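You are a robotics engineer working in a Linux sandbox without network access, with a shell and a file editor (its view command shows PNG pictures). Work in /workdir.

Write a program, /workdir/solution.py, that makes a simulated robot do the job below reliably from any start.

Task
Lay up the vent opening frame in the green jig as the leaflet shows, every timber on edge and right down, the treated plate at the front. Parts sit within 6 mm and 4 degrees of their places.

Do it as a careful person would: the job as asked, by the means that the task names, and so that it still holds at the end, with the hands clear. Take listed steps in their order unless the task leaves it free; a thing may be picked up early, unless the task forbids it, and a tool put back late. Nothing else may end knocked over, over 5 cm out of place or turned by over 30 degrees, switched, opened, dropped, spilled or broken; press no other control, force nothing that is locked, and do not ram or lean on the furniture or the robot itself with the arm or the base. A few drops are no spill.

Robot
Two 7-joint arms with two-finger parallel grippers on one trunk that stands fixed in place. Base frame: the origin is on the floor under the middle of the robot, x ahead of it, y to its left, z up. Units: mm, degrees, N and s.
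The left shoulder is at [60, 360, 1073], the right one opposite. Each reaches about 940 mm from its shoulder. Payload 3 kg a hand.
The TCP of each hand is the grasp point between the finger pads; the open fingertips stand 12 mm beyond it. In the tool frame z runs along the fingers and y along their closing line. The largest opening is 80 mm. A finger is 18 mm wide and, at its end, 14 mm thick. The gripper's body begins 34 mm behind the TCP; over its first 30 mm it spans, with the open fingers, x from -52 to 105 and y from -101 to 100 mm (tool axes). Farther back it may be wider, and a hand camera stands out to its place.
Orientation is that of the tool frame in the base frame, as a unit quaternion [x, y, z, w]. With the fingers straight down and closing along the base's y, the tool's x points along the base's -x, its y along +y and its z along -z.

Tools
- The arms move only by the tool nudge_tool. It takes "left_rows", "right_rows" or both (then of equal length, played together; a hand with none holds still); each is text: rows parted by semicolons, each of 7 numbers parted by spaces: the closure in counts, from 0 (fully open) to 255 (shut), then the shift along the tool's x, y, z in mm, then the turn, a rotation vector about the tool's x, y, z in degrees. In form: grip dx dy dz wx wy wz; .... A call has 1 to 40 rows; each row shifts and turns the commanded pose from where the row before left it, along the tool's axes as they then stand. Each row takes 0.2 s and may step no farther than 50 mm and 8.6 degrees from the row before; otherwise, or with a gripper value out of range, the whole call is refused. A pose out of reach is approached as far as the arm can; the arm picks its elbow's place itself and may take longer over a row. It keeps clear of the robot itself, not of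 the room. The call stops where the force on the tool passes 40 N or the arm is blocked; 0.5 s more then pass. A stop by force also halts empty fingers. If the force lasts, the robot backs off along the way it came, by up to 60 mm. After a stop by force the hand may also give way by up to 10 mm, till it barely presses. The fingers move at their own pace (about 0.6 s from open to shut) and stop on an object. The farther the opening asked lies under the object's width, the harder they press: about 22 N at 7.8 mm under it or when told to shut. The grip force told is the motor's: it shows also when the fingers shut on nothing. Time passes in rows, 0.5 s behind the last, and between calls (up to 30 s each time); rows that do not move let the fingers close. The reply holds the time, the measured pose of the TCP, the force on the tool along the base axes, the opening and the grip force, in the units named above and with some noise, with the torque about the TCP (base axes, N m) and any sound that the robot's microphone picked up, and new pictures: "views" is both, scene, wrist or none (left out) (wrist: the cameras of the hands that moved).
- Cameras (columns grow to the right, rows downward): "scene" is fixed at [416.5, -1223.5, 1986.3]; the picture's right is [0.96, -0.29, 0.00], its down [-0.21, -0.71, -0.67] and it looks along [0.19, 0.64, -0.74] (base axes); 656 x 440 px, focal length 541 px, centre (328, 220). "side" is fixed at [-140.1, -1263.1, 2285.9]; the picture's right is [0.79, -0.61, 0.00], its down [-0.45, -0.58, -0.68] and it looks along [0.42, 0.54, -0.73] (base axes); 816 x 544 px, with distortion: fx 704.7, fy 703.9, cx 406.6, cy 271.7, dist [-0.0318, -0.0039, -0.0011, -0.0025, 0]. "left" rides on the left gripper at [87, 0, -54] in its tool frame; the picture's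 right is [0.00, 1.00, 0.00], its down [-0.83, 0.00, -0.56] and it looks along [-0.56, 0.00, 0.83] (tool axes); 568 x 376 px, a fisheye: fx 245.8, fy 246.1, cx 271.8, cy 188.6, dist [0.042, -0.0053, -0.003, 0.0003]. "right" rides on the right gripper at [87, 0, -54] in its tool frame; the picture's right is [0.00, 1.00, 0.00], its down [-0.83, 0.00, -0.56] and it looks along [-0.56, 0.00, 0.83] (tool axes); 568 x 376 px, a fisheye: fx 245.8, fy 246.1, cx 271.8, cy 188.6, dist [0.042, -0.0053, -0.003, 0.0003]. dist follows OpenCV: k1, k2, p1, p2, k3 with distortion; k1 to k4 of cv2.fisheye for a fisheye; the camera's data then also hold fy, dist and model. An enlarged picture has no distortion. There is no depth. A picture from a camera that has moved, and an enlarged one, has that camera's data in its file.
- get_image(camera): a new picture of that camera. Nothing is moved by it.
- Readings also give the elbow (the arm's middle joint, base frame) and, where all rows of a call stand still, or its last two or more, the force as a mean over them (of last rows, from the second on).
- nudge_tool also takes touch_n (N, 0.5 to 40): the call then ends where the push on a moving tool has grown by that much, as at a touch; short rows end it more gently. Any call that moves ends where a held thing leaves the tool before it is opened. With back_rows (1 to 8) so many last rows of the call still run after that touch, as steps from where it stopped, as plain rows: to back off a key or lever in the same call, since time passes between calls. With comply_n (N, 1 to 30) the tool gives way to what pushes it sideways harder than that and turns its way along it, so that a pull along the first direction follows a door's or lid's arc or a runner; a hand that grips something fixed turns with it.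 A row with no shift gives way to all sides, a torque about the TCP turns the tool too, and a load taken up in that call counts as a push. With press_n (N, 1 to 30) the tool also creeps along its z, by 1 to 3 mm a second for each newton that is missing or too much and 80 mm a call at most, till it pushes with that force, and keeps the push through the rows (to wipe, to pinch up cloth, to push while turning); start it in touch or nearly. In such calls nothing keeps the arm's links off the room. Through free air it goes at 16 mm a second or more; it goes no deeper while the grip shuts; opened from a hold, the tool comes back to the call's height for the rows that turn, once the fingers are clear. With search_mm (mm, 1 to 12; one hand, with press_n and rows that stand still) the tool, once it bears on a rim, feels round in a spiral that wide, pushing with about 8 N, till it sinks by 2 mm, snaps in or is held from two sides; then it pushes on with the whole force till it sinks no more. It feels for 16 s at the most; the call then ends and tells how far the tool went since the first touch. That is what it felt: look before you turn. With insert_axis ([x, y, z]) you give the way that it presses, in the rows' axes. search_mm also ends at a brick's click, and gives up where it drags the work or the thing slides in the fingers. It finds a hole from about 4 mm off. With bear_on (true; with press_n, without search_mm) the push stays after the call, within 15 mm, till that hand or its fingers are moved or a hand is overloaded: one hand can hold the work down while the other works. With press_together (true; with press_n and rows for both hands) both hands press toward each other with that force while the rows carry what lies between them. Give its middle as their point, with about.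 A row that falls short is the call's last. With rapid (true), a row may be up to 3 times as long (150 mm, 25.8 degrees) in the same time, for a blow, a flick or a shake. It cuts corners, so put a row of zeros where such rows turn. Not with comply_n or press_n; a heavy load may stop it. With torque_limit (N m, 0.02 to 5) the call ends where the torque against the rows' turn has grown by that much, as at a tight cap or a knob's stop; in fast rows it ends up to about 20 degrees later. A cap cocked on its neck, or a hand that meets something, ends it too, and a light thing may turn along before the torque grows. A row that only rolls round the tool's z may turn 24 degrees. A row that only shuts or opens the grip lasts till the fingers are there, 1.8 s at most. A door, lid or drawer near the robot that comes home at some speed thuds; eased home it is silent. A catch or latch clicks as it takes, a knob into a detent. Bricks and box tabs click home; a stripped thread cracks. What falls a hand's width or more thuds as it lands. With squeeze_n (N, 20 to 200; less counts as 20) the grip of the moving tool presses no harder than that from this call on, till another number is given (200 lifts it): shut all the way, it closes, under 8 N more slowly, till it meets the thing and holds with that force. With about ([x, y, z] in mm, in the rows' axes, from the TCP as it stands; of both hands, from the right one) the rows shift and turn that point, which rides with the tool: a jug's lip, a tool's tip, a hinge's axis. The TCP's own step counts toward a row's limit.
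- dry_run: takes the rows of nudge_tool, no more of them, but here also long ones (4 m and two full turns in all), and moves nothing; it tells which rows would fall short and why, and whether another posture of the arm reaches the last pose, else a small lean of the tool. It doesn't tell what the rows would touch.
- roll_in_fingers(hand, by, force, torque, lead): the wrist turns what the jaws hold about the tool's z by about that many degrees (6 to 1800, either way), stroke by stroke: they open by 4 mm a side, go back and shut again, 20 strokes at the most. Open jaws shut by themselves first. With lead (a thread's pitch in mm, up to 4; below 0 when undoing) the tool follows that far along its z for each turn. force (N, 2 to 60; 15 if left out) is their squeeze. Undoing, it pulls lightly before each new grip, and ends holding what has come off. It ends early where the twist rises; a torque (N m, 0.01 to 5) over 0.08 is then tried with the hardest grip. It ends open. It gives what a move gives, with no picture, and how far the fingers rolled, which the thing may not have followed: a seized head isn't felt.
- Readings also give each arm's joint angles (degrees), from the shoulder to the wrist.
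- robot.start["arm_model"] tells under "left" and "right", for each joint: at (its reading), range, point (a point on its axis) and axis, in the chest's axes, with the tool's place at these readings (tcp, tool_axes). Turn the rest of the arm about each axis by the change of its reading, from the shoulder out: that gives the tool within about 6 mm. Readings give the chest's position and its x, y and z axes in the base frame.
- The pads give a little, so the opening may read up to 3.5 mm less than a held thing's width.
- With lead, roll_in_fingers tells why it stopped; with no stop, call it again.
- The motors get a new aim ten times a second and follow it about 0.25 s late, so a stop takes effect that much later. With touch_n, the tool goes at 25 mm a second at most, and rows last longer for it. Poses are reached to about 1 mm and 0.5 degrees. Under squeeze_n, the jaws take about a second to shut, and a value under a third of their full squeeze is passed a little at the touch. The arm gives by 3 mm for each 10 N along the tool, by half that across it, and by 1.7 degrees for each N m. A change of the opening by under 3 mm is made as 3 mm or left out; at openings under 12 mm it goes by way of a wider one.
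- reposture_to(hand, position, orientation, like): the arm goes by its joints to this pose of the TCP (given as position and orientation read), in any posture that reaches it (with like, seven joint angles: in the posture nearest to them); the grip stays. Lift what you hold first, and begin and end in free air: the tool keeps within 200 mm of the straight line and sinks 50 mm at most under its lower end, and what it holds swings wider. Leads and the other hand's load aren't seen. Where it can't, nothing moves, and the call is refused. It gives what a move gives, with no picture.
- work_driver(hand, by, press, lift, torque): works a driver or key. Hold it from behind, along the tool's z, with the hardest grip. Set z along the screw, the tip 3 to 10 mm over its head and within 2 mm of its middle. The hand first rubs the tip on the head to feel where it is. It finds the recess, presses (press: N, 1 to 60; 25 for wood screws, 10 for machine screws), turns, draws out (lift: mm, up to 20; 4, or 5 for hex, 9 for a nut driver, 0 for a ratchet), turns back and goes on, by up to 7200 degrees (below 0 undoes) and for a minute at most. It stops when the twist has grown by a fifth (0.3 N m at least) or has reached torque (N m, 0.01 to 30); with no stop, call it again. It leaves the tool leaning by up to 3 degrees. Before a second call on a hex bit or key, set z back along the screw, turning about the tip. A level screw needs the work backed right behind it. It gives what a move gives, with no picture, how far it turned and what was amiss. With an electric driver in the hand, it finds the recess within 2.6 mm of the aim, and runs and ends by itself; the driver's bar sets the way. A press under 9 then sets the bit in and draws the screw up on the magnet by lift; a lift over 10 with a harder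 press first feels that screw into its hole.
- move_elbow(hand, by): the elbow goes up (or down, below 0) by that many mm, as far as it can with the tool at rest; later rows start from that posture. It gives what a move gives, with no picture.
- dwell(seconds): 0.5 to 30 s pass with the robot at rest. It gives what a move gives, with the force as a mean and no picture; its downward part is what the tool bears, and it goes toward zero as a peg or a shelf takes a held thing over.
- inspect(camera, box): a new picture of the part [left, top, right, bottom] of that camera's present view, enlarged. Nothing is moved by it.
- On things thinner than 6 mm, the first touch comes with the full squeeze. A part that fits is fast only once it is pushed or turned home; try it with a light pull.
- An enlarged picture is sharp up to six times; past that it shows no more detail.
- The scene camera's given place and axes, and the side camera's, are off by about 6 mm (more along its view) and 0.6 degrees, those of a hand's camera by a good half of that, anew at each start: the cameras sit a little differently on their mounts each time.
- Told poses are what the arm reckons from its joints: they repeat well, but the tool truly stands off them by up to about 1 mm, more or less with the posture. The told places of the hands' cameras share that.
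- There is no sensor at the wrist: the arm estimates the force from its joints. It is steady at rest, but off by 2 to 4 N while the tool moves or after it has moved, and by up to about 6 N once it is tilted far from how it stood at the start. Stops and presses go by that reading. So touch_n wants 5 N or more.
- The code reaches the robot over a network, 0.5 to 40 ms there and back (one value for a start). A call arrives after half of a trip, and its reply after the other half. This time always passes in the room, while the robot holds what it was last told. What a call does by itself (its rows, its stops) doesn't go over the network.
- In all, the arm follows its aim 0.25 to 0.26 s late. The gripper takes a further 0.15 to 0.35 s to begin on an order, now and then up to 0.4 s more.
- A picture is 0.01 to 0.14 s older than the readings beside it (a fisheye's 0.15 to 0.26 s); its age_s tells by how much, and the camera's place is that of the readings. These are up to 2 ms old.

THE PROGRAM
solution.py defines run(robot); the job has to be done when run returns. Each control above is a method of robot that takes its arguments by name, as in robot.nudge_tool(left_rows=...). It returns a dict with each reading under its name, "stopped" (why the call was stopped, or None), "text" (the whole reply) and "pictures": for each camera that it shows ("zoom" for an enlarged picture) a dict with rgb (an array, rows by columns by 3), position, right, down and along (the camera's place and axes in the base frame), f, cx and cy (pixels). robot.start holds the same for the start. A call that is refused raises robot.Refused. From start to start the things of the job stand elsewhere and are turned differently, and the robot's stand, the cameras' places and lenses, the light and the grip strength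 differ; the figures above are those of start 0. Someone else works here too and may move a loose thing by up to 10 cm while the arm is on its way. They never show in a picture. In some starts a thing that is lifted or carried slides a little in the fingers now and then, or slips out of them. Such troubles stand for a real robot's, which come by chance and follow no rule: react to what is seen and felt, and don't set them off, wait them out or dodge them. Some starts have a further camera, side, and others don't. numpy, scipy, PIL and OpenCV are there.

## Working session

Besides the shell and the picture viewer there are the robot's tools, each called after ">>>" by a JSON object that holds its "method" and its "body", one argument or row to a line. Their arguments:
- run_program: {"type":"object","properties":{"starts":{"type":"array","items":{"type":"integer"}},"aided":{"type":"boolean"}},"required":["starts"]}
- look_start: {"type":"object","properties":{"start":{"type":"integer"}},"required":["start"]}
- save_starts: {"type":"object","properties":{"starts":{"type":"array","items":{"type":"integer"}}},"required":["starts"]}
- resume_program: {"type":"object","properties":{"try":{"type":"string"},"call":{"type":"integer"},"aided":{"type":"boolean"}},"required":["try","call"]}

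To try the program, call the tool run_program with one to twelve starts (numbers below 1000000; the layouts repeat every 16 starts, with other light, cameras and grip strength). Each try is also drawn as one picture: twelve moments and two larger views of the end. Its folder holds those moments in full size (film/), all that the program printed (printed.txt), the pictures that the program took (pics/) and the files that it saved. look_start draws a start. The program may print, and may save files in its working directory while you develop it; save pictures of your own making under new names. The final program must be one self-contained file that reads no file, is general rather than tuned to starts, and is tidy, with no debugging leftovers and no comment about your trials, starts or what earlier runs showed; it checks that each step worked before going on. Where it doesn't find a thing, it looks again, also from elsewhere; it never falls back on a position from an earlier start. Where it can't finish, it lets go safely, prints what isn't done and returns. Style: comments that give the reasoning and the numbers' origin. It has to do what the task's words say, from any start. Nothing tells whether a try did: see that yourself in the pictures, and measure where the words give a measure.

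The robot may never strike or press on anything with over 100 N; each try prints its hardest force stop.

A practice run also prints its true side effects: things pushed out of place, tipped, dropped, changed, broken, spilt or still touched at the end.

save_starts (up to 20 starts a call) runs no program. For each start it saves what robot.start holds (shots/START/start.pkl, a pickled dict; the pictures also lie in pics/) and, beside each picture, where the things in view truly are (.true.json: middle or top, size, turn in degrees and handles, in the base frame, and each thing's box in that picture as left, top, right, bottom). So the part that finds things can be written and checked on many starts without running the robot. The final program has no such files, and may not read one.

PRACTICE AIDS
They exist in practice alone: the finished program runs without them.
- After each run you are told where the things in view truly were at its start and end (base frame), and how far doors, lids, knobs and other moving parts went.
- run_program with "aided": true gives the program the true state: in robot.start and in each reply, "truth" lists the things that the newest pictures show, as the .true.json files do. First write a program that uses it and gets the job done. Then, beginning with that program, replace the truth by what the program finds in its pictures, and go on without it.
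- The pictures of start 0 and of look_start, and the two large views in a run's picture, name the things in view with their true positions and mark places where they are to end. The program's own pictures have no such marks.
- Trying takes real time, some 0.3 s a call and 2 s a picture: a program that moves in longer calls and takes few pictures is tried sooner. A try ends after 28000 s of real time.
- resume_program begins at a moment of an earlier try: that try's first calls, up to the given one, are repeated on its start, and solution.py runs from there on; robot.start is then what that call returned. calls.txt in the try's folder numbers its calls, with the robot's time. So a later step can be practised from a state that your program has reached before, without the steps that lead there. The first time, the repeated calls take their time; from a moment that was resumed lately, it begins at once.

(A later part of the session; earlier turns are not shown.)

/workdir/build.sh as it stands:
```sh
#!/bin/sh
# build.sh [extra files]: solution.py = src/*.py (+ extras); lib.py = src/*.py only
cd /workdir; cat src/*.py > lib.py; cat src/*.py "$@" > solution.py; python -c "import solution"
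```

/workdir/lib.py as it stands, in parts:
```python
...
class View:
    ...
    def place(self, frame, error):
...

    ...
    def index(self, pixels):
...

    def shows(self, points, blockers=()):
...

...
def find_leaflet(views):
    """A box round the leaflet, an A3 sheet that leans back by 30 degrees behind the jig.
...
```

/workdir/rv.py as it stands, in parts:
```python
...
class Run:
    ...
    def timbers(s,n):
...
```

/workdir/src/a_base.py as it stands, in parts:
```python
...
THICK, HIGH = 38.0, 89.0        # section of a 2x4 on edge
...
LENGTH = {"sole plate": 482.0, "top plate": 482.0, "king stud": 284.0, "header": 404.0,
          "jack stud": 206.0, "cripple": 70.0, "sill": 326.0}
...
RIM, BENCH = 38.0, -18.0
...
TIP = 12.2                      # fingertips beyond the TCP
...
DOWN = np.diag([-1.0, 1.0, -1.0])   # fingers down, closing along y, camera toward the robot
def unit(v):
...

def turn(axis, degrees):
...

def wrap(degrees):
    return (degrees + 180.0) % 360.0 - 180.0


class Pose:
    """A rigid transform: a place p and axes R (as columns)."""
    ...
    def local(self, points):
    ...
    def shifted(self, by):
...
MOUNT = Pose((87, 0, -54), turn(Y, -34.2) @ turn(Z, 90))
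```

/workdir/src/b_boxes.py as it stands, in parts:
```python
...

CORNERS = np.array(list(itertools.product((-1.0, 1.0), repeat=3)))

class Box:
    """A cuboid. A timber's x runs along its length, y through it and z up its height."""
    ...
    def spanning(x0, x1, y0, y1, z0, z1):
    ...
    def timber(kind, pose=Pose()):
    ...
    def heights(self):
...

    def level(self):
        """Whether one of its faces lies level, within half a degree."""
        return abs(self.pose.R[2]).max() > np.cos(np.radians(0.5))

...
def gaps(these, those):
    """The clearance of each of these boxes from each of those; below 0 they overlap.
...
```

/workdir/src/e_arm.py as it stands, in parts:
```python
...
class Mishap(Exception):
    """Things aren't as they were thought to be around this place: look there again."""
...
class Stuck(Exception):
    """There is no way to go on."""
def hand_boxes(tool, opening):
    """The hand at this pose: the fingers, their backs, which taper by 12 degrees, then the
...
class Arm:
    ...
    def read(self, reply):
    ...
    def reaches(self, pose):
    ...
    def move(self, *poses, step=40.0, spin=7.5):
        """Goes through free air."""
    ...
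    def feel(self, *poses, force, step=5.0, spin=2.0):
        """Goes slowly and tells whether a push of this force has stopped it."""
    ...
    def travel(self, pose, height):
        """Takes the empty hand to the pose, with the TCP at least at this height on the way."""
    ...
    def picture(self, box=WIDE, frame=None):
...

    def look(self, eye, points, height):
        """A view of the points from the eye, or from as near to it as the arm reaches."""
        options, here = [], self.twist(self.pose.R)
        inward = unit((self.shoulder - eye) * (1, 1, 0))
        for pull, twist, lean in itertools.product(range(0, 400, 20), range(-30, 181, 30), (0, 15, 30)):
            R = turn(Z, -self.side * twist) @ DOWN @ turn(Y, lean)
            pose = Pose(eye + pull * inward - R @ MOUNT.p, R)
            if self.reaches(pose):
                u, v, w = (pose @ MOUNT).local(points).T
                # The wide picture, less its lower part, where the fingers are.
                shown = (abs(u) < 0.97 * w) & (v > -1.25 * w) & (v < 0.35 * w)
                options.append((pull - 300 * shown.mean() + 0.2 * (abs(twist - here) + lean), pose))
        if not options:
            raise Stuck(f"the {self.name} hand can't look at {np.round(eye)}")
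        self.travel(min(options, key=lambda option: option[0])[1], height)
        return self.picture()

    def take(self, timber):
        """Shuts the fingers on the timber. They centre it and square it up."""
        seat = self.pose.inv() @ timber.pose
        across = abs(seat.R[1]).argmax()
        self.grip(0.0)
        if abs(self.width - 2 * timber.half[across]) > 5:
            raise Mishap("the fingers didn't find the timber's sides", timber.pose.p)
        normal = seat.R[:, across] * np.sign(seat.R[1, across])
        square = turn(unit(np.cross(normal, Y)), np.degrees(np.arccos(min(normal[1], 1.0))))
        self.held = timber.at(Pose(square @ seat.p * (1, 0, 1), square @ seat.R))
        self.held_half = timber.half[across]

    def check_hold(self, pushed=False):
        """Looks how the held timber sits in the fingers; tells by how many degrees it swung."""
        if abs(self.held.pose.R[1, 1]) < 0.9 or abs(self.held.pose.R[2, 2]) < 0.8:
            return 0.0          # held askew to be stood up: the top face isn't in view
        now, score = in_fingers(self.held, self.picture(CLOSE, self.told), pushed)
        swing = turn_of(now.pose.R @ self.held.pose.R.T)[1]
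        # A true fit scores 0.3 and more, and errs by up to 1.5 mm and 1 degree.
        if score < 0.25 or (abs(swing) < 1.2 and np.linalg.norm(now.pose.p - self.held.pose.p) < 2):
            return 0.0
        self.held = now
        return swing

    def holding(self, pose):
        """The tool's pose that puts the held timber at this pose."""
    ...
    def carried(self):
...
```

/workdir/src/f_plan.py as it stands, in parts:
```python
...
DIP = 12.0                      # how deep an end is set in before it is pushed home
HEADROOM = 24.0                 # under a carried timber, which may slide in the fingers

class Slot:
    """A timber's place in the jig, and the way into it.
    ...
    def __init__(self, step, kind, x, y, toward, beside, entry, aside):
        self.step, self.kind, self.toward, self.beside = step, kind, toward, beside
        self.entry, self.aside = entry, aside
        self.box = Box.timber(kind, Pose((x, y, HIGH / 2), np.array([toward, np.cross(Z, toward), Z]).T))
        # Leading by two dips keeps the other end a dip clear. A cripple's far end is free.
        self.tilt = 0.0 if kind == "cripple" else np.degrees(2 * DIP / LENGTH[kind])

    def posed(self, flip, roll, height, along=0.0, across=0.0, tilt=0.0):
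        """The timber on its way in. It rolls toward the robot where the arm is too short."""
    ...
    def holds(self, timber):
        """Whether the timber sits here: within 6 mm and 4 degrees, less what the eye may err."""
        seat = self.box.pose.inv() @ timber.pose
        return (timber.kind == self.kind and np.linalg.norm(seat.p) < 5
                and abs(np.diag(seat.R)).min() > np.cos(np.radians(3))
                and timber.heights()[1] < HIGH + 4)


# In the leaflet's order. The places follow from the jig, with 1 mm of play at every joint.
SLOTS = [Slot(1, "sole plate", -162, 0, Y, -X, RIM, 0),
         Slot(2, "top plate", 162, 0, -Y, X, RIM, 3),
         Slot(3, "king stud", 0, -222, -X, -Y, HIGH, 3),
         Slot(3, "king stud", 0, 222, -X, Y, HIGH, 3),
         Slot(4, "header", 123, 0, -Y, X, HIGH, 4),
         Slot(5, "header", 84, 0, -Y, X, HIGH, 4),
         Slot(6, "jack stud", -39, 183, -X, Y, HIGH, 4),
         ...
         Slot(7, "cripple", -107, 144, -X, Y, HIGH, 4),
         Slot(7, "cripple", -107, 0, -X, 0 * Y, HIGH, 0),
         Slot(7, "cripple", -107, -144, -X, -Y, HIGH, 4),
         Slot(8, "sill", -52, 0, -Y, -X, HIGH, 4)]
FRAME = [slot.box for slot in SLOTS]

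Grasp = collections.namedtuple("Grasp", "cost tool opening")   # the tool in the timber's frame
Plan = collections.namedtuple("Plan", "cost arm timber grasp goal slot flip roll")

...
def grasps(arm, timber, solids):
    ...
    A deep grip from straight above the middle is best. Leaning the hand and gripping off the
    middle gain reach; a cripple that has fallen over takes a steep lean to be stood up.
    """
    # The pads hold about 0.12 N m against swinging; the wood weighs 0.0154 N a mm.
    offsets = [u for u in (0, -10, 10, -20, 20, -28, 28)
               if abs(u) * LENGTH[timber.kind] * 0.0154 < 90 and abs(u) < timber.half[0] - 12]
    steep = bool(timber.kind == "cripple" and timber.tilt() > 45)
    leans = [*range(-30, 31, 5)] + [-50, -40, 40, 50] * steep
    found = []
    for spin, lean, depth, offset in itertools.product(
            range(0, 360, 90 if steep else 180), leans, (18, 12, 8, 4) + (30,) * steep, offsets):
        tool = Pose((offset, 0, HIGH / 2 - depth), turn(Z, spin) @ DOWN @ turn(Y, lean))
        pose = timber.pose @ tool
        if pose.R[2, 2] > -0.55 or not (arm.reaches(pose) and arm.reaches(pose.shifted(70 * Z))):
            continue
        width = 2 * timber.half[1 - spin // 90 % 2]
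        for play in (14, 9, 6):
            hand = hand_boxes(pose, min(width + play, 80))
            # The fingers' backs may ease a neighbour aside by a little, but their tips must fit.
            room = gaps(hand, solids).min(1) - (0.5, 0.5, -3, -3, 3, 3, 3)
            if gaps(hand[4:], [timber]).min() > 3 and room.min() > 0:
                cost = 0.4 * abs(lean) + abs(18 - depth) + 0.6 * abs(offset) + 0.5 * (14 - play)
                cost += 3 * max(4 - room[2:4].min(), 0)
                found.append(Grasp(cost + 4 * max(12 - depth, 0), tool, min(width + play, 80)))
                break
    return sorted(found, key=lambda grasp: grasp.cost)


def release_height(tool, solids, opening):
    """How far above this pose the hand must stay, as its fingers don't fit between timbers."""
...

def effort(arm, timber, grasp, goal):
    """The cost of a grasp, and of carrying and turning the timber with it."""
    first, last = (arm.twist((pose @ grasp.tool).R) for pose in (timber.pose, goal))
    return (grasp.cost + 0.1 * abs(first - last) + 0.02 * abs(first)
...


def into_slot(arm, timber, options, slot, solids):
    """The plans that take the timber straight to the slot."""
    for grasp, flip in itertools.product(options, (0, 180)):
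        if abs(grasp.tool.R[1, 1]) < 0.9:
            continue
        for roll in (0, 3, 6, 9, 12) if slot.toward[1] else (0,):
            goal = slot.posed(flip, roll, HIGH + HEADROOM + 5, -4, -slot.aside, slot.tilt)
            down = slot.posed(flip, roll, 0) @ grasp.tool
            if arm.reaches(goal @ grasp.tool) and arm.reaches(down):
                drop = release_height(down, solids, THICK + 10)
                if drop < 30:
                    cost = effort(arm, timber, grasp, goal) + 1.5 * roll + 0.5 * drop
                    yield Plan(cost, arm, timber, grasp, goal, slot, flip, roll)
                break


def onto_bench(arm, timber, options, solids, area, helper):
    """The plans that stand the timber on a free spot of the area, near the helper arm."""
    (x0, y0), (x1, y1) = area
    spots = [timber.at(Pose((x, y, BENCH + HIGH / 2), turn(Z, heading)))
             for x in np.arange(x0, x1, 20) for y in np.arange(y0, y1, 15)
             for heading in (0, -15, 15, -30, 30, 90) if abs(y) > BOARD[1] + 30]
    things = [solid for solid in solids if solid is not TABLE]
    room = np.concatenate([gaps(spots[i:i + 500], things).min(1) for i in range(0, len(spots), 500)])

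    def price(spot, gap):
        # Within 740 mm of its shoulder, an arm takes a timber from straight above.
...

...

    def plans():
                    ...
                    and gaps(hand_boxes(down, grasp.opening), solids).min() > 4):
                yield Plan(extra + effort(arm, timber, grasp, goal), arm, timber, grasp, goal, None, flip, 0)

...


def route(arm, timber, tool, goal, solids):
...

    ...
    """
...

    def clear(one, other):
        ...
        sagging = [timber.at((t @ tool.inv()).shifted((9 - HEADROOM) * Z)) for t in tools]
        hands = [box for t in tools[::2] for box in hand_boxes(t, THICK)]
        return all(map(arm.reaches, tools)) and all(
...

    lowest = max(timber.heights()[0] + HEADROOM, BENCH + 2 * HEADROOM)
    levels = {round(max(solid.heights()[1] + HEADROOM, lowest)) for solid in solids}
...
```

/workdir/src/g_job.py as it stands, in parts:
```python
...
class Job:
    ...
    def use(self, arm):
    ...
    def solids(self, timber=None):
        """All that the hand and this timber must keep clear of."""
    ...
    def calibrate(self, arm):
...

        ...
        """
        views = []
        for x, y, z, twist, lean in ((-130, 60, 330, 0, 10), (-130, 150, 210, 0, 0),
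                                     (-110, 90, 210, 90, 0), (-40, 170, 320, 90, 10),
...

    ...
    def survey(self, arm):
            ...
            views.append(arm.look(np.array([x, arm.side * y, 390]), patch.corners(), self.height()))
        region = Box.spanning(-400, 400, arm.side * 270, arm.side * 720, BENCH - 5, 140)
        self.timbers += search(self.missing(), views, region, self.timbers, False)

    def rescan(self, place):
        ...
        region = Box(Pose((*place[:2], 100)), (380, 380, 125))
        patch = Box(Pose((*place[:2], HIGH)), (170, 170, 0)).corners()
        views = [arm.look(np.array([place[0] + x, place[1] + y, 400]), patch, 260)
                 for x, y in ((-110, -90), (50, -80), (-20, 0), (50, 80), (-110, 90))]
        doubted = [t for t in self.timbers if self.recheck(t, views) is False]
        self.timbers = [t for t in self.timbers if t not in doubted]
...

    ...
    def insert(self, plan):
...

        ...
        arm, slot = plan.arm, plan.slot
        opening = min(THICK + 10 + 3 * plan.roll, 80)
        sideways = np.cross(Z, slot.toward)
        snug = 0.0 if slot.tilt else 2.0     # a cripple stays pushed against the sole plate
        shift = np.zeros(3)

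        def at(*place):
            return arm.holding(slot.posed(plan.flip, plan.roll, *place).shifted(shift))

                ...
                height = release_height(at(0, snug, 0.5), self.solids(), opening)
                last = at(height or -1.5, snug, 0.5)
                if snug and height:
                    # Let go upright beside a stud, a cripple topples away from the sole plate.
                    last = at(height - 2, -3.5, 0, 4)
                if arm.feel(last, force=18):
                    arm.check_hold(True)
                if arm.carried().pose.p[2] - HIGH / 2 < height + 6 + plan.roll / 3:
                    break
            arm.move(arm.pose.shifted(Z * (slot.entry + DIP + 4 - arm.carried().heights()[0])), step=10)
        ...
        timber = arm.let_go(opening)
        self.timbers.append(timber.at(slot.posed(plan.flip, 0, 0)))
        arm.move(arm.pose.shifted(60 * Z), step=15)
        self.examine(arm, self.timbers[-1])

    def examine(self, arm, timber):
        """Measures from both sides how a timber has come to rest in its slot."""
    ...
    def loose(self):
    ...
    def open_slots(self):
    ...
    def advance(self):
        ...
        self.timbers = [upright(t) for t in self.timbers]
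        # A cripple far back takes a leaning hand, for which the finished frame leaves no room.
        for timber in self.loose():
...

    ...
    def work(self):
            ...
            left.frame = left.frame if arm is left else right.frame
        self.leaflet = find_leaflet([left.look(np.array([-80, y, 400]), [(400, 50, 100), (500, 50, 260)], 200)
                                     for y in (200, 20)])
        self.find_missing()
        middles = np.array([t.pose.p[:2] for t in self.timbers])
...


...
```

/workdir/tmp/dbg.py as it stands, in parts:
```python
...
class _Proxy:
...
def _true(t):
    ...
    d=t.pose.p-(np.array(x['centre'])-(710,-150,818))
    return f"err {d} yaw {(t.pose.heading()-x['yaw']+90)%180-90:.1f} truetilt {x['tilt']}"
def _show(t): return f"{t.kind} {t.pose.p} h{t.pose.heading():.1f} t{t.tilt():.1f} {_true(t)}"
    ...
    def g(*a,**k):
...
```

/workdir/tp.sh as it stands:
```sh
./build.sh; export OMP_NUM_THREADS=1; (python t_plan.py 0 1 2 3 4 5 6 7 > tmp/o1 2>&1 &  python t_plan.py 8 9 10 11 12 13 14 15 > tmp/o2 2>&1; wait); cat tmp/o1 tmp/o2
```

View /workdir/pics/a.png

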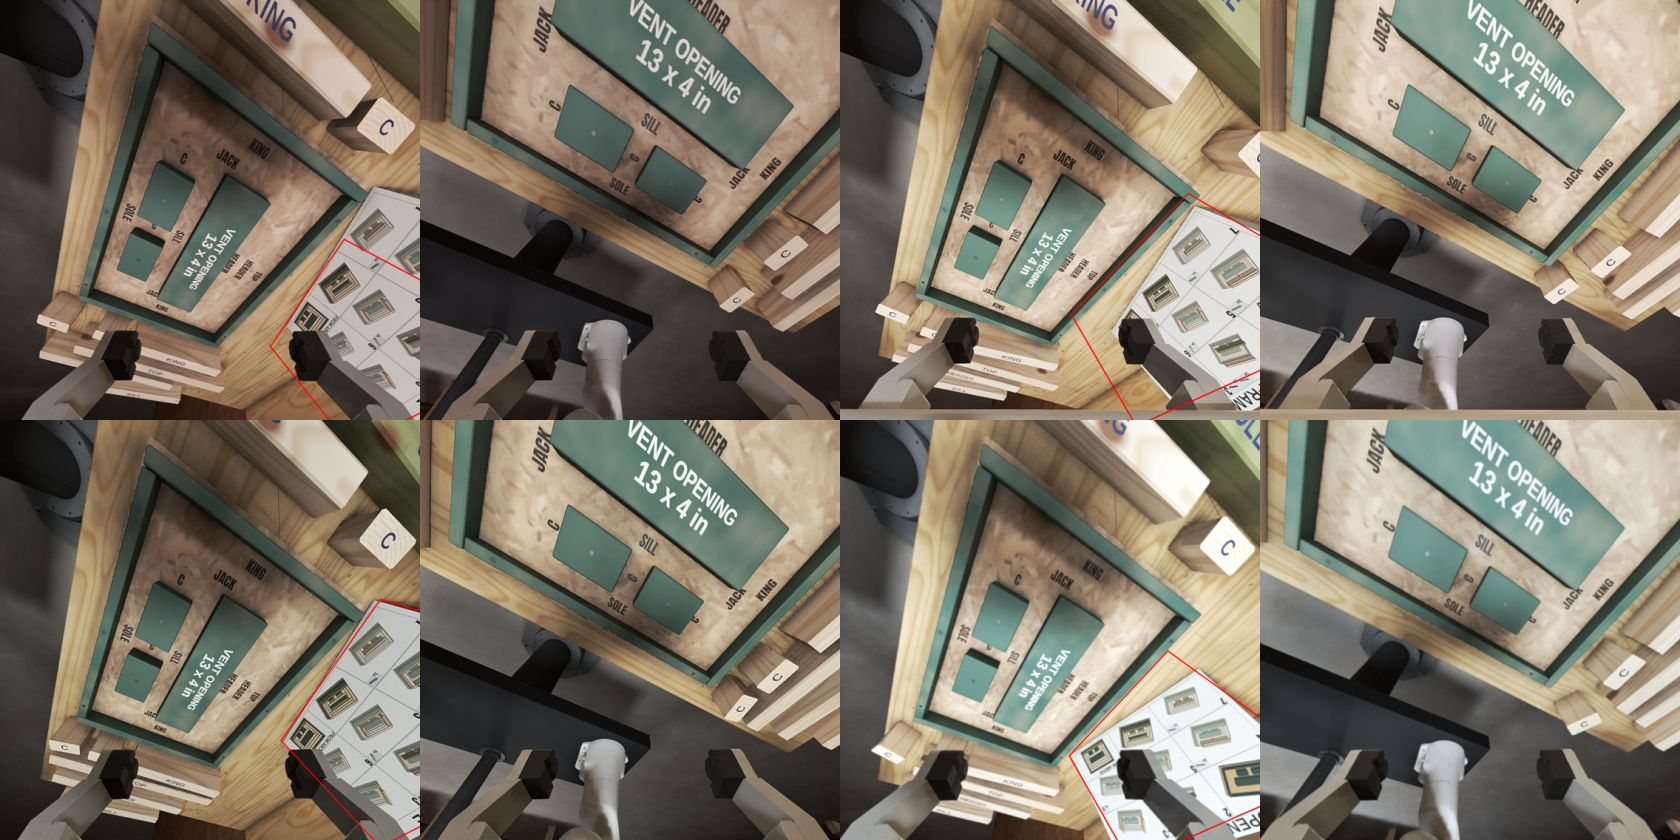

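```bash
cd /workdir; sed -i 's/ truetilt / T/' runs/019_start*/log.txt; awk '$1>=358 && $1<=392 || $1>=494 && $1<=530' runs/019_start13/log.txt | cut -c1-150 | grep -v "hold"; echo; awk '$1>=325 && $1<=362' runs/019_start8/log.txt | cut -c1-170; grep -h "hold slide" runs/019_start[248]/log.txt | awk '$5>2 || $5<-2 || $7>2 || $7<-2' | wc -l;  for s in 1 2 3 4 6 8 13; do grep -h "hold slide" runs/019_start$s/log.txt | awk '$5>2 || $5<-2 || $7>2 || $7<-2 {printf "%s/%s ", $5,$7}'; echo; done
```

```text
 359   625    stop: stopped in row 9 (left hand): the force on the tool changed by as much as was asked; the commanded pose now li [-3.2  1.1 -2.7]
 359   625   feel True tcp [-167.5  353.1   53.2] F [-3.2  1.1 -2.7] jack stud [-167.1  353.2   26.6] h15.0 t0.1 err [-1.1  1.2 -0.4] yaw -0.0 T0
 361   628 PICK right jack stud [-167.1  353.2   26.5] h15.0 t0.0 err [-1.1  1.2  0.5] yaw 0.0 T0 d12 L0 u0 o52 r0 -> slot [ -39.5 -179.   174.3]
 366   648   fit 1 jack stud [-166.5  352.8   26.5] h15.0 t0.0 err [-0.5  0.8  0.5] yaw 0.0 T0 clarity 0.76
 370   652   fit 2 jack stud [-166.4  352.7   26.5] h15.0 t0.0 err [-0.4  0.7  0.5] yaw -0.0 T0 clarity 0.21
 370   652 MISHAP a timber isn't where it was [-167.  353.   26.]
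 371   654 RESCAN [-166.5  352.8   26.5] ['jack stud']
 388   676   loose jack stud [-166.9  352.4   26.5] h-165.1 t0.3 err [-0.9  0.4  0.5] yaw -0.1 T0
 388   676   missing []
 388   676 PICK right jack stud [-166.9  352.4   26.5] h-165.1 t0.3 err [-0.9  0.4  0.5] yaw -0.1 T0 d12 L0 u0 o52 r0 -> slot [ -39.5 -179.   174.3]
 495   874   loose cripple [ -9.1 554.   26.5] h-168.0 t0.0 err [-3.1 -9.   0.5] yaw -3.0 T0
 495   874   loose cripple [ -85.6 -143.7   44.5] h-179.6 t0.0 err [-1.6  0.3  0.5] yaw 0.4 T0
 495   874   missing []
 495   874 PICK left cripple [ -9.1 554.   26.5] h-168.0 t0.0 err [-3.1 -9.   0.5] yaw -3.0 T0 d12 L0 u0 o52 r0 -> slot [-103.   140.   162.5]
 500   898   fit 1 cripple [ -4.  553.2  26.5] h-165.7 t0.0 err [ 2.  -9.8  0.5] yaw -0.7 T0 clarity 0.08
 504   901   fit 2 cripple [ -4.  553.1  26.5] h-164.5 t0.0 err [ 2.  -9.9  0.5] yaw 0.5 T0 clarity 0.07
 504   901 MISHAP a timber isn't where it was [ -4. 553.  26.]
 505   903 RESCAN [ -4.  553.2  26.5] ['cripple']
 521   921   loose cripple [ -85.6 -143.7   44.5] h-179.6 t0.0 err [-1.6  0.3  0.5] yaw 0.4 T0
 521   921   loose cripple [ -7.6 563.6  26.5] h14.0 t0.0 err [-1.6  0.6  0.5] yaw -1.0 T0
 521   921   missing []
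 521   921 PICK left cripple [ -7.6 563.6  26.5] h14.0 t0.0 err [-1.6  0.6  0.5] yaw -1.0 T0 d12 L0 u0 o52 r0 -> slot [-103.   140.   162.5]
 524   940   fit 1 cripple [ -6.7 563.6  26.5] h14.9 t0.0 err [-0.7  0.6  0.5] yaw -0.1 T0 clarity 0.83
 528   944   fit 2 cripple [ -6.8 563.6  26.5] h14.9 t0.0 err [-0.8  0.6  0.5] yaw -0.1 T0 clarity 0.72
 530   947   feel False tcp [ -6.6 564.   58.7] F [-2.8  0.1  1.4] 

 326   568   fit 1 jack stud [211.8 587.7  26.5] h14.6 t0.0 err [-1.2 -0.3  0.5] yaw -0.4 T0 clarity 0.80
 330   573   fit 2 jack stud [212.2 587.8  26.5] h14.6 t0.0 err [-0.8 -0.2  0.5] yaw -0.4 T0 clarity 0.55
 332   576   feel False tcp [192.8 583.3  59.2] F [-1.8 -0.3  1.4] 
 333   579   took 38.1 31.0 jack stud [212.  588.4  26.3] h14.8 t0.0 err [-1.  -0.6 -0.7] yaw -0.2 T0
 336   581   hold slide -0.5 swing 0.0 score 0.33
 337   587    stop: stopped in row 22 (left hand): the held thing left the tool; the commanded pose is now the measured one [ 1.  -1.2  1.3]
 337   587 MISHAP a timber slipped from the fingers [-162.  363.   74.]
 339   592 RESCAN [-162.2  363.4   74. ] ['jack stud']
 355   609   fit 5 king stud [ -0.6 223.7  44.5] h0.0 t0.0 err [-1.6  0.7  0.5] yaw 0.0 T0 clarity 0.44
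 355   609   loose jack stud [-125.9  384.5   26.5] h14.9 t0.0 err [-1.9 -0.5  0.5] yaw -0.1 T0
 355   609   missing []
 355   609 PICK right jack stud [-125.9  384.5   26.5] h14.9 t0.0 err [-1.9 -0.5  0.5] yaw -0.1 T0 d12 L-5 u0 o52 r0 -> slot [ -39.5 -179.   174.3]
 360   629   fit 1 jack stud [-125.4  384.8   26.5] h14.9 t0.0 err [-1.4 -0.2  0.5] yaw -0.1 T0 clarity 0.73
9
17.8/6.5 
-3.0/0.1 8.9/14.7 -3.4/11.5 
-1.7/6.0 11.4/15.0 -3.0/9.7 -2.2/0.0 
-3.0/0.5 3.0/1.0 -2.7/0.4 
-4.3/0.2 3.2/0.9 
-2.5/1.4 23.5/-1.5 -3.5/12.0 
2.8/0.4 2.3/-0.1 -2.9/11.6 
```

```bash
cd /workdir; for s in 1 2 3 4 6 8 13; do awk -v s=$s '/PICK/{k=$5" "$4} /hold slide/{ if ($5>2 || $5<-2 || $7>2 || $7<-2) print s,$1,k,$5,$7,$9}' runs/019_start$s/log.txt; done; echo; cat runs/019_start*/log.txt | awk '/PICK/{k=$5} /hold slide/{n[k]++; s[k]+=$9; if($9<0.25) l[k]++} END{for(k in n) print k,n[k],s[k]/n[k],l[k]}'; echo;  cat runs/019_start{1,2,3,4,6,8,13}/log.txt | awk '/ fit 2/{print $NF}' | sort -n | head -20 | tr '\n' ' '; grep -h "feel" runs/019_start[248]/log.txt | grep -o "[a-z]* \[[^]]*\] h[^ ]* t[^ ]* err.*" | awk -F'err' '{print $2}' | tr -d '[]' | awk '($1+1>2||$1+1<-2||$2>2||$2<-2||$3>2||$3<-2)' | head
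```

```text
1 386 cripple right 17.8 6.5 0.16
2 302 header right -3.0 0.1 0.41
2 436 cripple right 8.9 14.7 0.23
2 443 cripple right -3.4 11.5 0.23
3 384 cripple right -1.7 6.0 0.20
3 414 cripple right 11.4 15.0 0.19
3 421 cripple right -3.0 9.7 0.25
3 462 cripple left -2.2 0.0 0.52
4 304 header right -3.0 0.5 0.40
4 307 header right 3.0 1.0 0.34
4 318 header right -2.7 0.4 0.35
6 320 header right -4.3 0.2 0.40
6 323 header right 3.2 0.9 0.37
8 283 header right -2.5 1.4 0.34
8 399 cripple right 23.5 -1.5 0.20
8 436 cripple right -3.5 12.0 0.22
13 294 header right 2.8 0.4 0.42
13 403 jack right 2.3 -0.1 0.40
13 469 cripple right -2.9 11.6 0.27

king 45 0.462444 
jack 39 0.458462 
cripple 53 0.385094 8
top 24 0.3375 
header 68 0.384706 
sole 24 0.382083 

0.07 0.21 0.49 0.50 0.50 0.55 0.57 0.59 0.59 0.61 0.63 0.66 0.68 0.69 0.70 0.71 0.72 0.72 0.72 0.72  -0.1 -1.2  3.1 yaw -0.2 T0
 -0.3  0.   2.1 yaw -0.0 T0
 -0.6  2.1 -2.6 yaw -0.4 T6
 -1.2  3.  -0.6 yaw 0.3 T6
 -1.4  2.4 -0.2 yaw 0.3 T6
 -0.4 -0.5  3.1 yaw 0.0 T1
```

```bash
cd /workdir; python - <<'E'
import re
def sub(f,a,b,n=1):
    s=open(f).read(); assert s.count(a)>=1,(f,a); open(f,'w').write(s.replace(a,b,n))
# ---- arm: look with forward leans and weights, scan
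s=open('src/e_arm.py').read()
i=s.index('    def look(self'); j=s.index('    def take(self')
s=s[:i]+'''    def look(self, eye, points, height, weights=None):
        """A view of the points from the eye, or from as near to it as the arm reaches."""
        options, here = [], self.twist(self.pose.R)
        inward = unit((self.shoulder - eye) * (1, 1, 0))
        for pull, twist, lean in itertools.product(
                range(0, 400, 20), range(-30, 181, 30), range(-30, 31, 15)):
            R = turn(Z, -self.side * twist) @ DOWN @ turn(Y, lean)
            pose = Pose(eye + pull * inward - R @ MOUNT.p, R)
            if self.reaches(pose):
                u, v, w = (pose @ MOUNT).local(points).T
                # The wide picture, less its lower part, where the fingers are.
                shown = (abs(u) < 0.97 * w) & (v > -1.25 * w) & (v < 0.35 * w)
                cost = pull + 0.2 * (abs(twist - here) + abs(lean))
                options.append((cost - 400 * np.average(shown, weights=weights), pose))
        if not options:
            raise Stuck(f"the {self.name} hand can't look at {np.round(eye)}")
        self.travel(min(options, key=lambda option: option[0])[1], height)
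        return self.picture()

    def scan(self, eyes, points, height):
        """A view from each eye, turned toward those points that have been seen least so far."""
        views, seen = [], np.zeros(len(points))
        for eye in eyes:
            views.append(self.look(np.array(eye, float), points, height, 0.3 ** seen))
            seen += views[-1].shows(points)
        return views

'''+s[j:]
open('src/e_arm.py','w').write(s)
sub('src/e_arm.py','''        if abs(self.held.pose.R[1, 1]) < 0.9 or abs(self.held.pose.R[2, 2]) < 0.8:
            return 0.0          # held askew to be stood up: the top face isn't in view
''','''        if self.held.kind == "cripple":
            return 0.0          # too short to swing, and for its edges to tell
''')
sub('src/a_base.py','''def wrap(degrees):
    return (degrees + 180.0) % 360.0 - 180.0
''','''def lattice(xs, ys, zs):
    return np.array(list(itertools.product(xs, ys, zs)), float)
''')
sub('src/b_boxes.py','CORNERS = np.array(list(itertools.product((-1.0, 1.0), repeat=3)))','CORNERS = lattice((-1, 1), (-1, 1), (-1, 1))')
sub('src/b_boxes.py','''    def level(self):''','''    def extent(self, way):
        """Its size along a direction."""
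        return 2 * abs(way @ self.pose.R) @ self.half

    def level(self):''')
# ---- plan
sub('src/f_plan.py','''        self.tilt = 0.0 if kind == "cripple" else np.degrees(2 * DIP / LENGTH[kind])
''','''        self.tilt = 0.0 if kind == "cripple" else np.degrees(2 * DIP / LENGTH[kind])
        self.home = toward if kind == "cripple" else beside     # the way in which it can slide
''')
sub('src/f_plan.py','''                and timber.heights()[1] < HIGH + 4)
''','''                and timber.heights()[1] < HIGH + 4)

    def lacks(self, timber):
        """How far the timber has yet to slide to be home; 0 if that wouldn't bring it here."""
        way = self.box.pose.p - timber.pose.p
        short = way @ self.home
        aligned = abs(np.diag(self.box.pose.R.T @ timber.pose.R)).min() > np.cos(np.radians(15))
        near = 0 < short < 60 and np.linalg.norm(way - short * self.home) < 7
        return short if timber.kind == self.kind and aligned and near else 0
''')
sub('src/f_plan.py','''         Slot(7, "cripple", -107, 0, -X, 0 * Y, HIGH, 0),
         Slot(7, "cripple", -107, -144, -X, -Y, HIGH, 4),
         Slot(8, "sill"''','''         Slot(7, "cripple", -107, -144, -X, -Y, HIGH, 4),
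         Slot(8, "cripple", -107, 0, -X, 0 * Y, HIGH, 0),
         Slot(9, "sill"''')
sub('src/f_plan.py','''Plan = collections.namedtuple("Plan", "cost arm timber grasp goal slot flip roll")''','''Plan = collections.namedtuple("Plan", "cost arm timber grasp goal slot flip roll short",
                              defaults=(None, 0, 0, 0))''')
sub('src/f_plan.py','''            range(0, 360, 90 if steep else 180), leans, (18, 12, 8, 4) + (30,) * steep, offsets):
''','''            spins, leans, (18, 12, 8, 4) + (30,) * steep, offsets):
        if spin % 180 and offset:
            continue
''')
sub('src/f_plan.py','''    found = []
    for spin, lean''','''    spins = (0, 90, 180, 270) if timber.kind == "cripple" else (0, 180)     # 70 mm fit the jaws
    found = []
    for spin, lean''')
sub('src/f_plan.py','''                cost += 3 * max(4 - room[2:4].min(), 0)
''','''                cost += 3 * max(4 - room[2:4].min(), 0) + 0.1 * (width - THICK)
''')
s=open('src/f_plan.py').read()
i=s.index('def into_slot('); j=s.index('def onto_bench(')
s=s[:i]+'''def into_slot(arm, timber, options, slot, solids):
    """The plans that take the timber straight to the slot, if that is free.

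    Where a neighbour leaves no room for a finger, the timber is stood a finger's width short
    of its place, to be pushed home. Where there is no room for that either, its neighbours
    guide it down the last bit.
    """
    shaft = Box(slot.box.pose.shifted(HIGH * Z), slot.box.half + (0, 0, HIGH - 5))
    if gaps([shaft], solids).min() < -4:
        return
    slides = gaps([shaft.at(shaft.pose.shifted(-SHORT * slot.home))], solids).min() > -4
    for grasp, flip in itertools.product(options, (0, 180)):
        opening = min(Box(Pose(), timber.half).extent(grasp.tool.R[:, 1]) + 10, 80)
        for short, roll in itertools.product((0, SHORT)[:1 + slides],
                                             (0, 3, 6, 9, 12) if slot.toward[1] else (0,)):
            above, rest = (slot.posed(flip, roll, *place).shifted(-short * slot.home) for place in
                           ((HIGH + HEADROOM + 5, -4, -slot.aside, slot.tilt), (0,)))
            if arm.reaches(above @ grasp.tool) and arm.reaches(rest @ grasp.tool):
                drop = release_height(rest @ grasp.tool, solids, opening)
                if drop < (1 if slides else 30):
                    cost = effort(arm, timber, grasp, above) + 1.5 * roll + 0.5 * drop + 0.7 * short
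                    yield Plan(cost, arm, timber, grasp, above, slot, flip, roll, short)
                    break


'''+s[j:]
s=s.replace('''grasp, goal, None, flip, 0)''','''grasp, goal)''')
s=s.replace('''HEADROOM = 24.0 ''','''SHORT = 27.0                    # room for an open finger between a timber and its neighbour
HEADROOM = 24.0 ''')
s=s.replace('''        hands = [box for t in tools[::2] for box in hand_boxes(t, THICK)]''','''        hands = [box for t in tools[::2] for box in hand_boxes(t, width)]''')
s=s.replace('''    lowest = max(timber.heights''','''    width = Box(Pose(), timber.half).extent(tool.R[:, 1])
    lowest = max(timber.heights''')
s=s.rstrip('\n')+'''


def push(arm, timber, way, travel, solids):
    """The hand's first and last pose to slide a standing timber so far with the shut fingers.

    They push as low as the gripper's body lets them, so that the timber doesn't tip.
    """
    side = np.cross(Z, way)
    face = timber.half[abs(way @ timber.pose.R).argmax()]
    foot = np.append(timber.pose.p[:2], timber.heights()[0]) - way * (face + 9 + 7)
    for height, lean, offset, spin in sorted(
            itertools.product(range(20, 70, 4), (0, 8, 16), (0, 6, -6), (0, 180)),
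            key=lambda option: option[0] + 3 * option[1] + abs(option[2])):
        R = turn(side, -lean) @ np.array([way, side, Z]).T @ turn(Z, spin) @ DOWN
        first = Pose(foot + height * Z + offset * side - TIP * R[:, 2], R)
        last = first.shifted((travel + 7) * way)
        if (all(map(arm.reaches, (first, last, first.shifted(100 * Z))))
                and gaps(hand_boxes(first, 0), solids + [timber]).min() > 2.5
                and gaps(hand_boxes(last, 0), solids).min() > 1):
            return first, last
    return None

'''
open('src/f_plan.py','w').write(s)
# ---- job
s=open('src/g_job.py').read()
i=s.index('        views = []\n        for x, y in ((-100, 390)'); j=s.index('        region = Box.spanning(-400')
s=s[:i]+'''        eyes = [(x, arm.side * y, 390) for x, y in
                ((-150, 390), (20, 400), (70, 500), (20, 590), (-150, 570))]
        tops = lattice(range(-280, 361, 80), arm.side * np.arange(300, 681, 76), [BENCH + HIGH])
        views = arm.scan(eyes, tops, self.height())
'''+s[j:]
i=s.index('        patch = Box(Pose((*place[:2], HIGH))'); j=s.index('        doubted = [')
s=s[:i]+'''        foot, span = place * (1, 1, 0), range(-270, 271, 90)
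        eyes = [foot + (x, y, 400) for x, y in ((-110, -90), (50, -80), (-20, 0), (50, 80), (-110, 90))]
        views = arm.scan(eyes, foot + lattice(span, span, [HIGH]), 260)
'''+s[j:]
s=s.replace('''        opening = min(THICK + 10 + 3 * plan.roll, 80)
''','''        opening = min(arm.held.extent(Y) + 10 + 3 * plan.roll, 80)
''')
s=s.replace('''        snug = 0.0 if slot.tilt else 2.0     # a cripple stays pushed against the sole plate
        shift''','''        snug = 0.0 if slot.tilt else 1.0     # a cripple stays pushed against the sole plate
        shift''')
s=s.replace('''            return arm.holding(slot.posed(plan.flip, plan.roll, *place).shifted(shift))''','''            pose = slot.posed(plan.flip, plan.roll, *place)
            return arm.holding(pose.shifted(shift - plan.short * slot.home))''')
s=s.replace('''                last = at(height or -1.5, snug, 0.5)
                if snug and height:
                    # Let go upright beside a stud, a cripple topples away from the sole plate.
                    last = at(height - 2, -3.5, 0, 4)
                if arm.feel(last, force=18):
                    arm.check_hold(True)
                if arm.carried().pose.p[2] - HIGH / 2 < height + 6 + plan.roll / 3:
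''','''                if arm.feel(at(height or -1.5, snug, 0.5), force=18):
                    arm.check_hold(True)
                # A cripple isn't looked at in the fingers, so it may hang lower than reckoned.
                if arm.carried().pose.p[2] - HIGH / 2 < height + plan.roll / 3 + (22 if snug else 6):
''')
s=s.replace('''        self.timbers.append(timber.at(slot.posed(plan.flip, 0, 0)))
        arm.move(arm.pose.shifted(60 * Z), step=15)
        self.examine(arm, self.timbers[-1])
''','''        self.timbers.append(timber.at(slot.box.pose.shifted(-plan.short * slot.home)))
        arm.move(arm.pose.shifted(60 * Z), step=15)
        if not plan.short:
            self.examine(arm, self.timbers[-1])

    def push_home(self, timber, slot):
        """Slides a timber against what it is to lie beside; tells whether a hand could."""
        for arm in sorted(self.arms, key=lambda arm: arm in self.parked):
            # It is pushed 3 mm past its place, to take up the play of the joints behind it.
            stroke = push(arm, timber, slot.home, slot.lacks(timber) + 3, self.solids(timber))
            if stroke:
                first, last = stroke
                self.use(arm).opening = 0.0
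                arm.travel(first.shifted(Z * (timber.heights()[1] + TIP + 15 - first.p[2])), self.height())
                if arm.feel(first, force=12):
                    raise Mishap("the fingers met something", timber.pose.p)
                arm.feel(last, force=16, step=3)
                arm.move(arm.pose.shifted(-6 * slot.home), arm.pose.shifted(90 * Z - 6 * slot.home), step=15)
                arm.opening, timber.pose = 80.0, slot.box.pose
                self.examine(arm, timber)
                return True
        return False
''')
s=s.replace('''        # A cripple far back takes''','''        for slot, timber in itertools.product(self.open_slots(), self.loose()):
            if slot.lacks(timber) and self.push_home(timber, slot):
                return
        # A cripple far back takes''')
s=s.replace('''        self.leaflet = find_leaflet([left.look(np.array([-80, y, 400]), [(400, 50, 100), (500, 50, 260)], 200)
                                     for y in (200, 20)])
''','''        behind = lattice((250, 450), (-220, 50, 320), (0, 150))
        self.leaflet = find_leaflet(left.scan([(-80, 200, 400), (-80, 0, 400)], behind, 200))
''')
open('src/g_job.py','w').write(s)
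E
cat t_plan.py
```

```text
# kinematic dry run of the planner on the saved layouts
from lib import *; from data import *; import time,sys,json,glob,pickle
np.set_printoptions(suppress=True,linewidth=200,precision=0)
class R: pass
LF={0:(231,265,279,-159),1:(227,291,373,-105),2:(231,222,354,-163),3:(250,294,329,-119),8:(313,178,262,-240),15:(379,215,344,-201),4:(208,316,327,-87),5:(405,186,286,-217),6:(293,321,262,-98),7:(370,184,314,-233),9:(333,300,239,-109),10:(282,163,286,-257),11:(374,225,304,-189),12:(252,240,316,-175),13:(390,251,312,-162),14:(253,377,234,-43)}
for s in map(int,sys.argv[1:]):
    t0=time.time(); r=R(); r.start=pickle.load(open(f'shots/{s}/start.pkl','rb')); job=Job(r); T={}
    for f in glob.glob(f'shots/{s}/pics/*.true.json'):
        L=json.load(open(f)); L=L if isinstance(L,list) else L['things']
        for x in L:
            if x['name'] in KIND: T[str(x['centre'])]=x
    job.timbers=[Box.timber(KIND[x['name']],Pose([x['centre'][0]-710,x['centre'][1]+150,26.5],turn(Z,x['yaw']))) for x in T.values()]
    bl,br=np.array(LF[s],float).reshape(2,2); d=bl-br
    job.leaflet=Box(Pose((*(bl+br)/2,BENCH),turn(Z,np.degrees(np.arctan2(-d[0],d[1]))))@Pose(R=turn(Y,30))@Pose((30,0,148)),(38,220,158))
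    for a in job.arms: a.frame=Pose(J0)
    m=np.array([t.pose.p[:2] for t in job.timbers]); job.area=m.min(0)+(20,0),m.max(0); out=[]
    def pick(p):
        a=p.arm; job.timbers.remove(p.timber); a.told=a.frame@p.timber.pose@p.grasp.tool; a.held=p.timber.at(p.grasp.tool.inv())
        w=route(a,p.timber,p.grasp.tool,p.goal,job.solids()); g=p.grasp.tool; M=g.R if g.R[1,1]>0 else turn(Z,180)@g.R
        out.append(f"{a.name[0]}{p.timber.kind[:2]}{'' if p.slot else '>'} d{44.5-g.p[2]:.0f}"+(f" L{turn_of(DOWN@M)[1]:.0f}" if abs(M[0,2])>.01 else '')+(f" u{g.p[0]:.0f}" if g.p[0] else '')+(f" o{p.grasp.opening:.0f}" if p.grasp.opening<52 else '')+(f" r{p.roll}" if p.roll else '')+(f" t{a.twist(a.pose.R):.0f}" if abs(a.twist(a.pose.R))>60 else '')+(f" h{w[0].p[2]-44.5:.0f}"*int(w[0].p[2]>160)+(f" p{(w[0].p-w[1].p)[0]:.0f}" if (w[0].p-w[1].p)[0] else '') if w else ' NOROUTE'))
    job.pick=pick
    job.insert=lambda p: job.timbers.append(p.timber.at(p.slot.box.pose))
    job.set_down=lambda p: job.timbers.append(p.timber.at(p.goal))
    try:
        for i in range(22):
            if not job.open_slots(): break
            job.advance()
    except Stuck as e: out.append('STUCK '+str(e))
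    print(s,len(T),round(time.time()-t0),'|'.join(out),flush=True)
```

```bash
cd /workdir; python - <<'E'
s=open('t_plan.py').read()
s=s.replace("    job.insert=lambda p: job.timbers.append(p.timber.at(p.slot.box.pose))\n","""    job.insert=lambda p: job.timbers.append(p.timber.at(p.slot.box.pose.shifted(-p.short*p.slot.home)))
    def ph(t,slot):
        for a in sorted(job.arms,key=lambda a:a.name=='left'):
            k=push(a,t,slot.home,slot.lacks(t)+3,job.solids(t))
            if k: out.append(f"push{a.name[0]} z{k[0].p[2]-12.2:.0f} L{np.degrees(np.arccos(-k[0].R[2,2])):.0f}"); t.pose=slot.box.pose; return True
    job.push_home=ph
""").replace("range(22)","range(28)").replace("""d{44.5-g.p[2]:.0f}"+""","""{'E'*int(abs(g.R[1,1])<.5)}d{44.5-g.p[2]:.0f}"+""")
open('t_plan.py','w').write(s)
E
time sh tp.sh
```

```text
Still running in the background as job /tmp/bash_jobs.1000/f0ae629ca32a (pid 3599).
```

```bash
cat /tmp/bash_jobs.1000/f0ae629ca32a/stdout | cut -c1-330
```

```text
0 12 64 lso d18|rto d18 L10 r9|rki d12|lki d18 L10|rhe d18 r3|pushr z48 L0|lhe> d18|rhe d12|lja d12|lja> d18|rja d12|lcr Ed12 t89|pushr z52 L0|rcr Ed12 t-73|pushr z52 L0|rcr d12|rsi d12 L-10
1 12 78 lso d18|rto d18 r12|lki d18 L5|rki d12|rhe d18 r3|pushr z48 L0|lhe> d18|rhe d12|lja d12|lja> d18|rja d12|rcr Ed12 t86|pushr z52 L0|lcr Ed12 t86|pushr z52 L0|rcr d18 L-10|rsi d12 L-10 u-10
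2 12 110 lcr> d8 L20 u-20 t181|lso d18|rto d18 r12|rki d18 L-5|lki d18 L10|rhe d18 r3|pushr z48 L0|lhe> d18|rhe d12|lja d12|lja> d18 L-5|rja d12|rcr Ed12 t88|pushr z52 L0|lcr Ed12 t90|pushr z52 L0|rcr d18 L-10|rsi d12
3 12 69 lso d18|rto d18 r12|lki d18 L10|rki d12 L-5|rhe d18 r3|pushr z48 L0|lhe> d18|rhe d12|lja d12|lja> d18|rja d12|rcr Ed12 t-85|pushr z52 L0|rcr Ed12 t93|pushr z52 L0|lcr> d8 L5 u-20 t179|rcr d12|rsi d12
4 12 65 lso d18 p140|rto d18 o44 r12|rki d12|lki d18 L10|rhe d18 r3|pushr z48 L0|lhe> d18|rhe d12|lja d12|lja> d18 L-5|rja d12|lcr Ed12 t90|pushr z52 L0|rcr Ed12 t-78|pushr z52 L0|rcr d12|rsi d12
5 12 65 lso d18|rto d18 r12|lki d18 L5|rki d12|rhe d18 r3|pushr z48 L0|lhe> d18|rhe d12|lja d12|lja> d12 L15 u-28 t184|rja d12|rcr Ed12 t82|pushr z52 L0|rcr Ed12 t91|pushr z52 L0|lcr d12 L-5|rsi d12
6 12 90 lso d18|lcr> d12 L30 t176|rto d18 r12|rki d12|lki d18 L10|rhe d18 r3|pushr z48 L0|lhe> d18 o44|rhe d12|lja d12|lja> d18|rja d12|rcr Ed12 t89|pushr z52 L0|lcr Ed12 t60|pushr z52 L0|rcr d12|rsi d12 L-5
7 12 81 lso d18|rto d18 L10 r9|lki d18 L10|rki d12|rhe d18 r3|pushr z48 L0|lhe> d18|rhe d12|lja d12|lja> d18|rja d12|rcr Ed12 t80|pushr z52 L0|rcr Ed12 t74|pushr z52 L0|lcr d12 u-20|rsi d12
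8 12 84 lso d18|rto d18 r12|lki d18 t179|rki d12|rhe d18 r3|pushr z48 L0|lhe> d18|rhe d12|lja d12|lja> d12 L15 u-20 t165|rja d12|rcr Ed12 t-86|pushr z52 L0|rcr Ed12 t67|pushr z52 L0|lcr d12 u-20|rsi d12
9 12 75 lso d18|rto d18 L-5 u-10 r9|rki d12|lki d12|rhe d18 r3|pushr z48 L0|lhe> d18|rhe d12|lja d12|lja> d18|rja d12|rcr Ed12 t82|pushr z52 L0|lcr Ed12 t81|pushr z52 L0|rcr d12|rsi d12
10 12 64 lso d18|rto d18 r12|lki d18 L5|rki d12|rhe d18 r3|pushr z48 L0|lhe> d18|rhe d12|lja d12|lja> d18|rja d12|rcr Ed12 t89|pushr z52 L0|rcr Ed12 t93|pushr z52 L0|lcr d12 u-20|rsi d12
11 12 66 lso d18|rto d18 L10 r9|lki d18 L5|rki d12|rhe d12 L-10|pushr z48 L0|lhe> d18|rhe d12|lja d12|lja> d18|rja d12|rcr Ed12 t-89|pushr z52 L0|rcr Ed12 t90|pushr z52 L0|lcr d8 L5 u-10 t193|rsi d12
12 12 71 lso d18|rto d18 L10 r9|lki d18 L5|rki d12|rhe d12 o44|pushr z48 L0|lhe> d18|rhe d12|lja d12|lja> d8 L-15 u-28|rja d12|rcr Ed12 t89|pushr z52 L0|rcr Ed12 t84|pushr z52 L0|lcr d12 L-5 u-10|rsi d12
13 12 91 lcr> d8 L20 u-20 t186|lso d18|rto d18 o44 r12|lki d18 L5|rki d12 L-5|rhe d18 r3|pushr z48 L0|lhe> d18|rhe d12|lja d12|lja> d18 L10 t160|rja d12|rcr Ed12 t90|pushr z52 L0|lcr Ed12 t75|pushr z52 L0|rcr d12|rsi d12
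14 12 79 lso d18 o47|rto d18 L-5 r12|rki d12|lki d18 L10|rhe d18 L-5 r3|pushr z48 L0|lhe> d18|rhe d12|lja d12|lja> d18 L10 t187|rja d12|rcr Ed12 t-83|pushr z52 L0|rcr Ed12 t81|pushr z52 L0|lcr> d8 L5 u-20 t175|rcr d12|rsi d12
15 12 104 lcr> d18 L10 u-10 t179|lso d18|rto d18 L10 r9|lki d18 L5|rki d12|rhe d18 r3|pushr z48 L0|lhe> d18|rhe d12|lja d12|lja> d18 L-5|rja d12|rcr Ed12 t81|pushr z52 L0|lcr Ed12 t60|pushr z52 L0|rcr d18|rsi d12 L-5
```

```bash
cd /workdir; ./build.sh tmp/dbg.py
```

```text
(no output)
```

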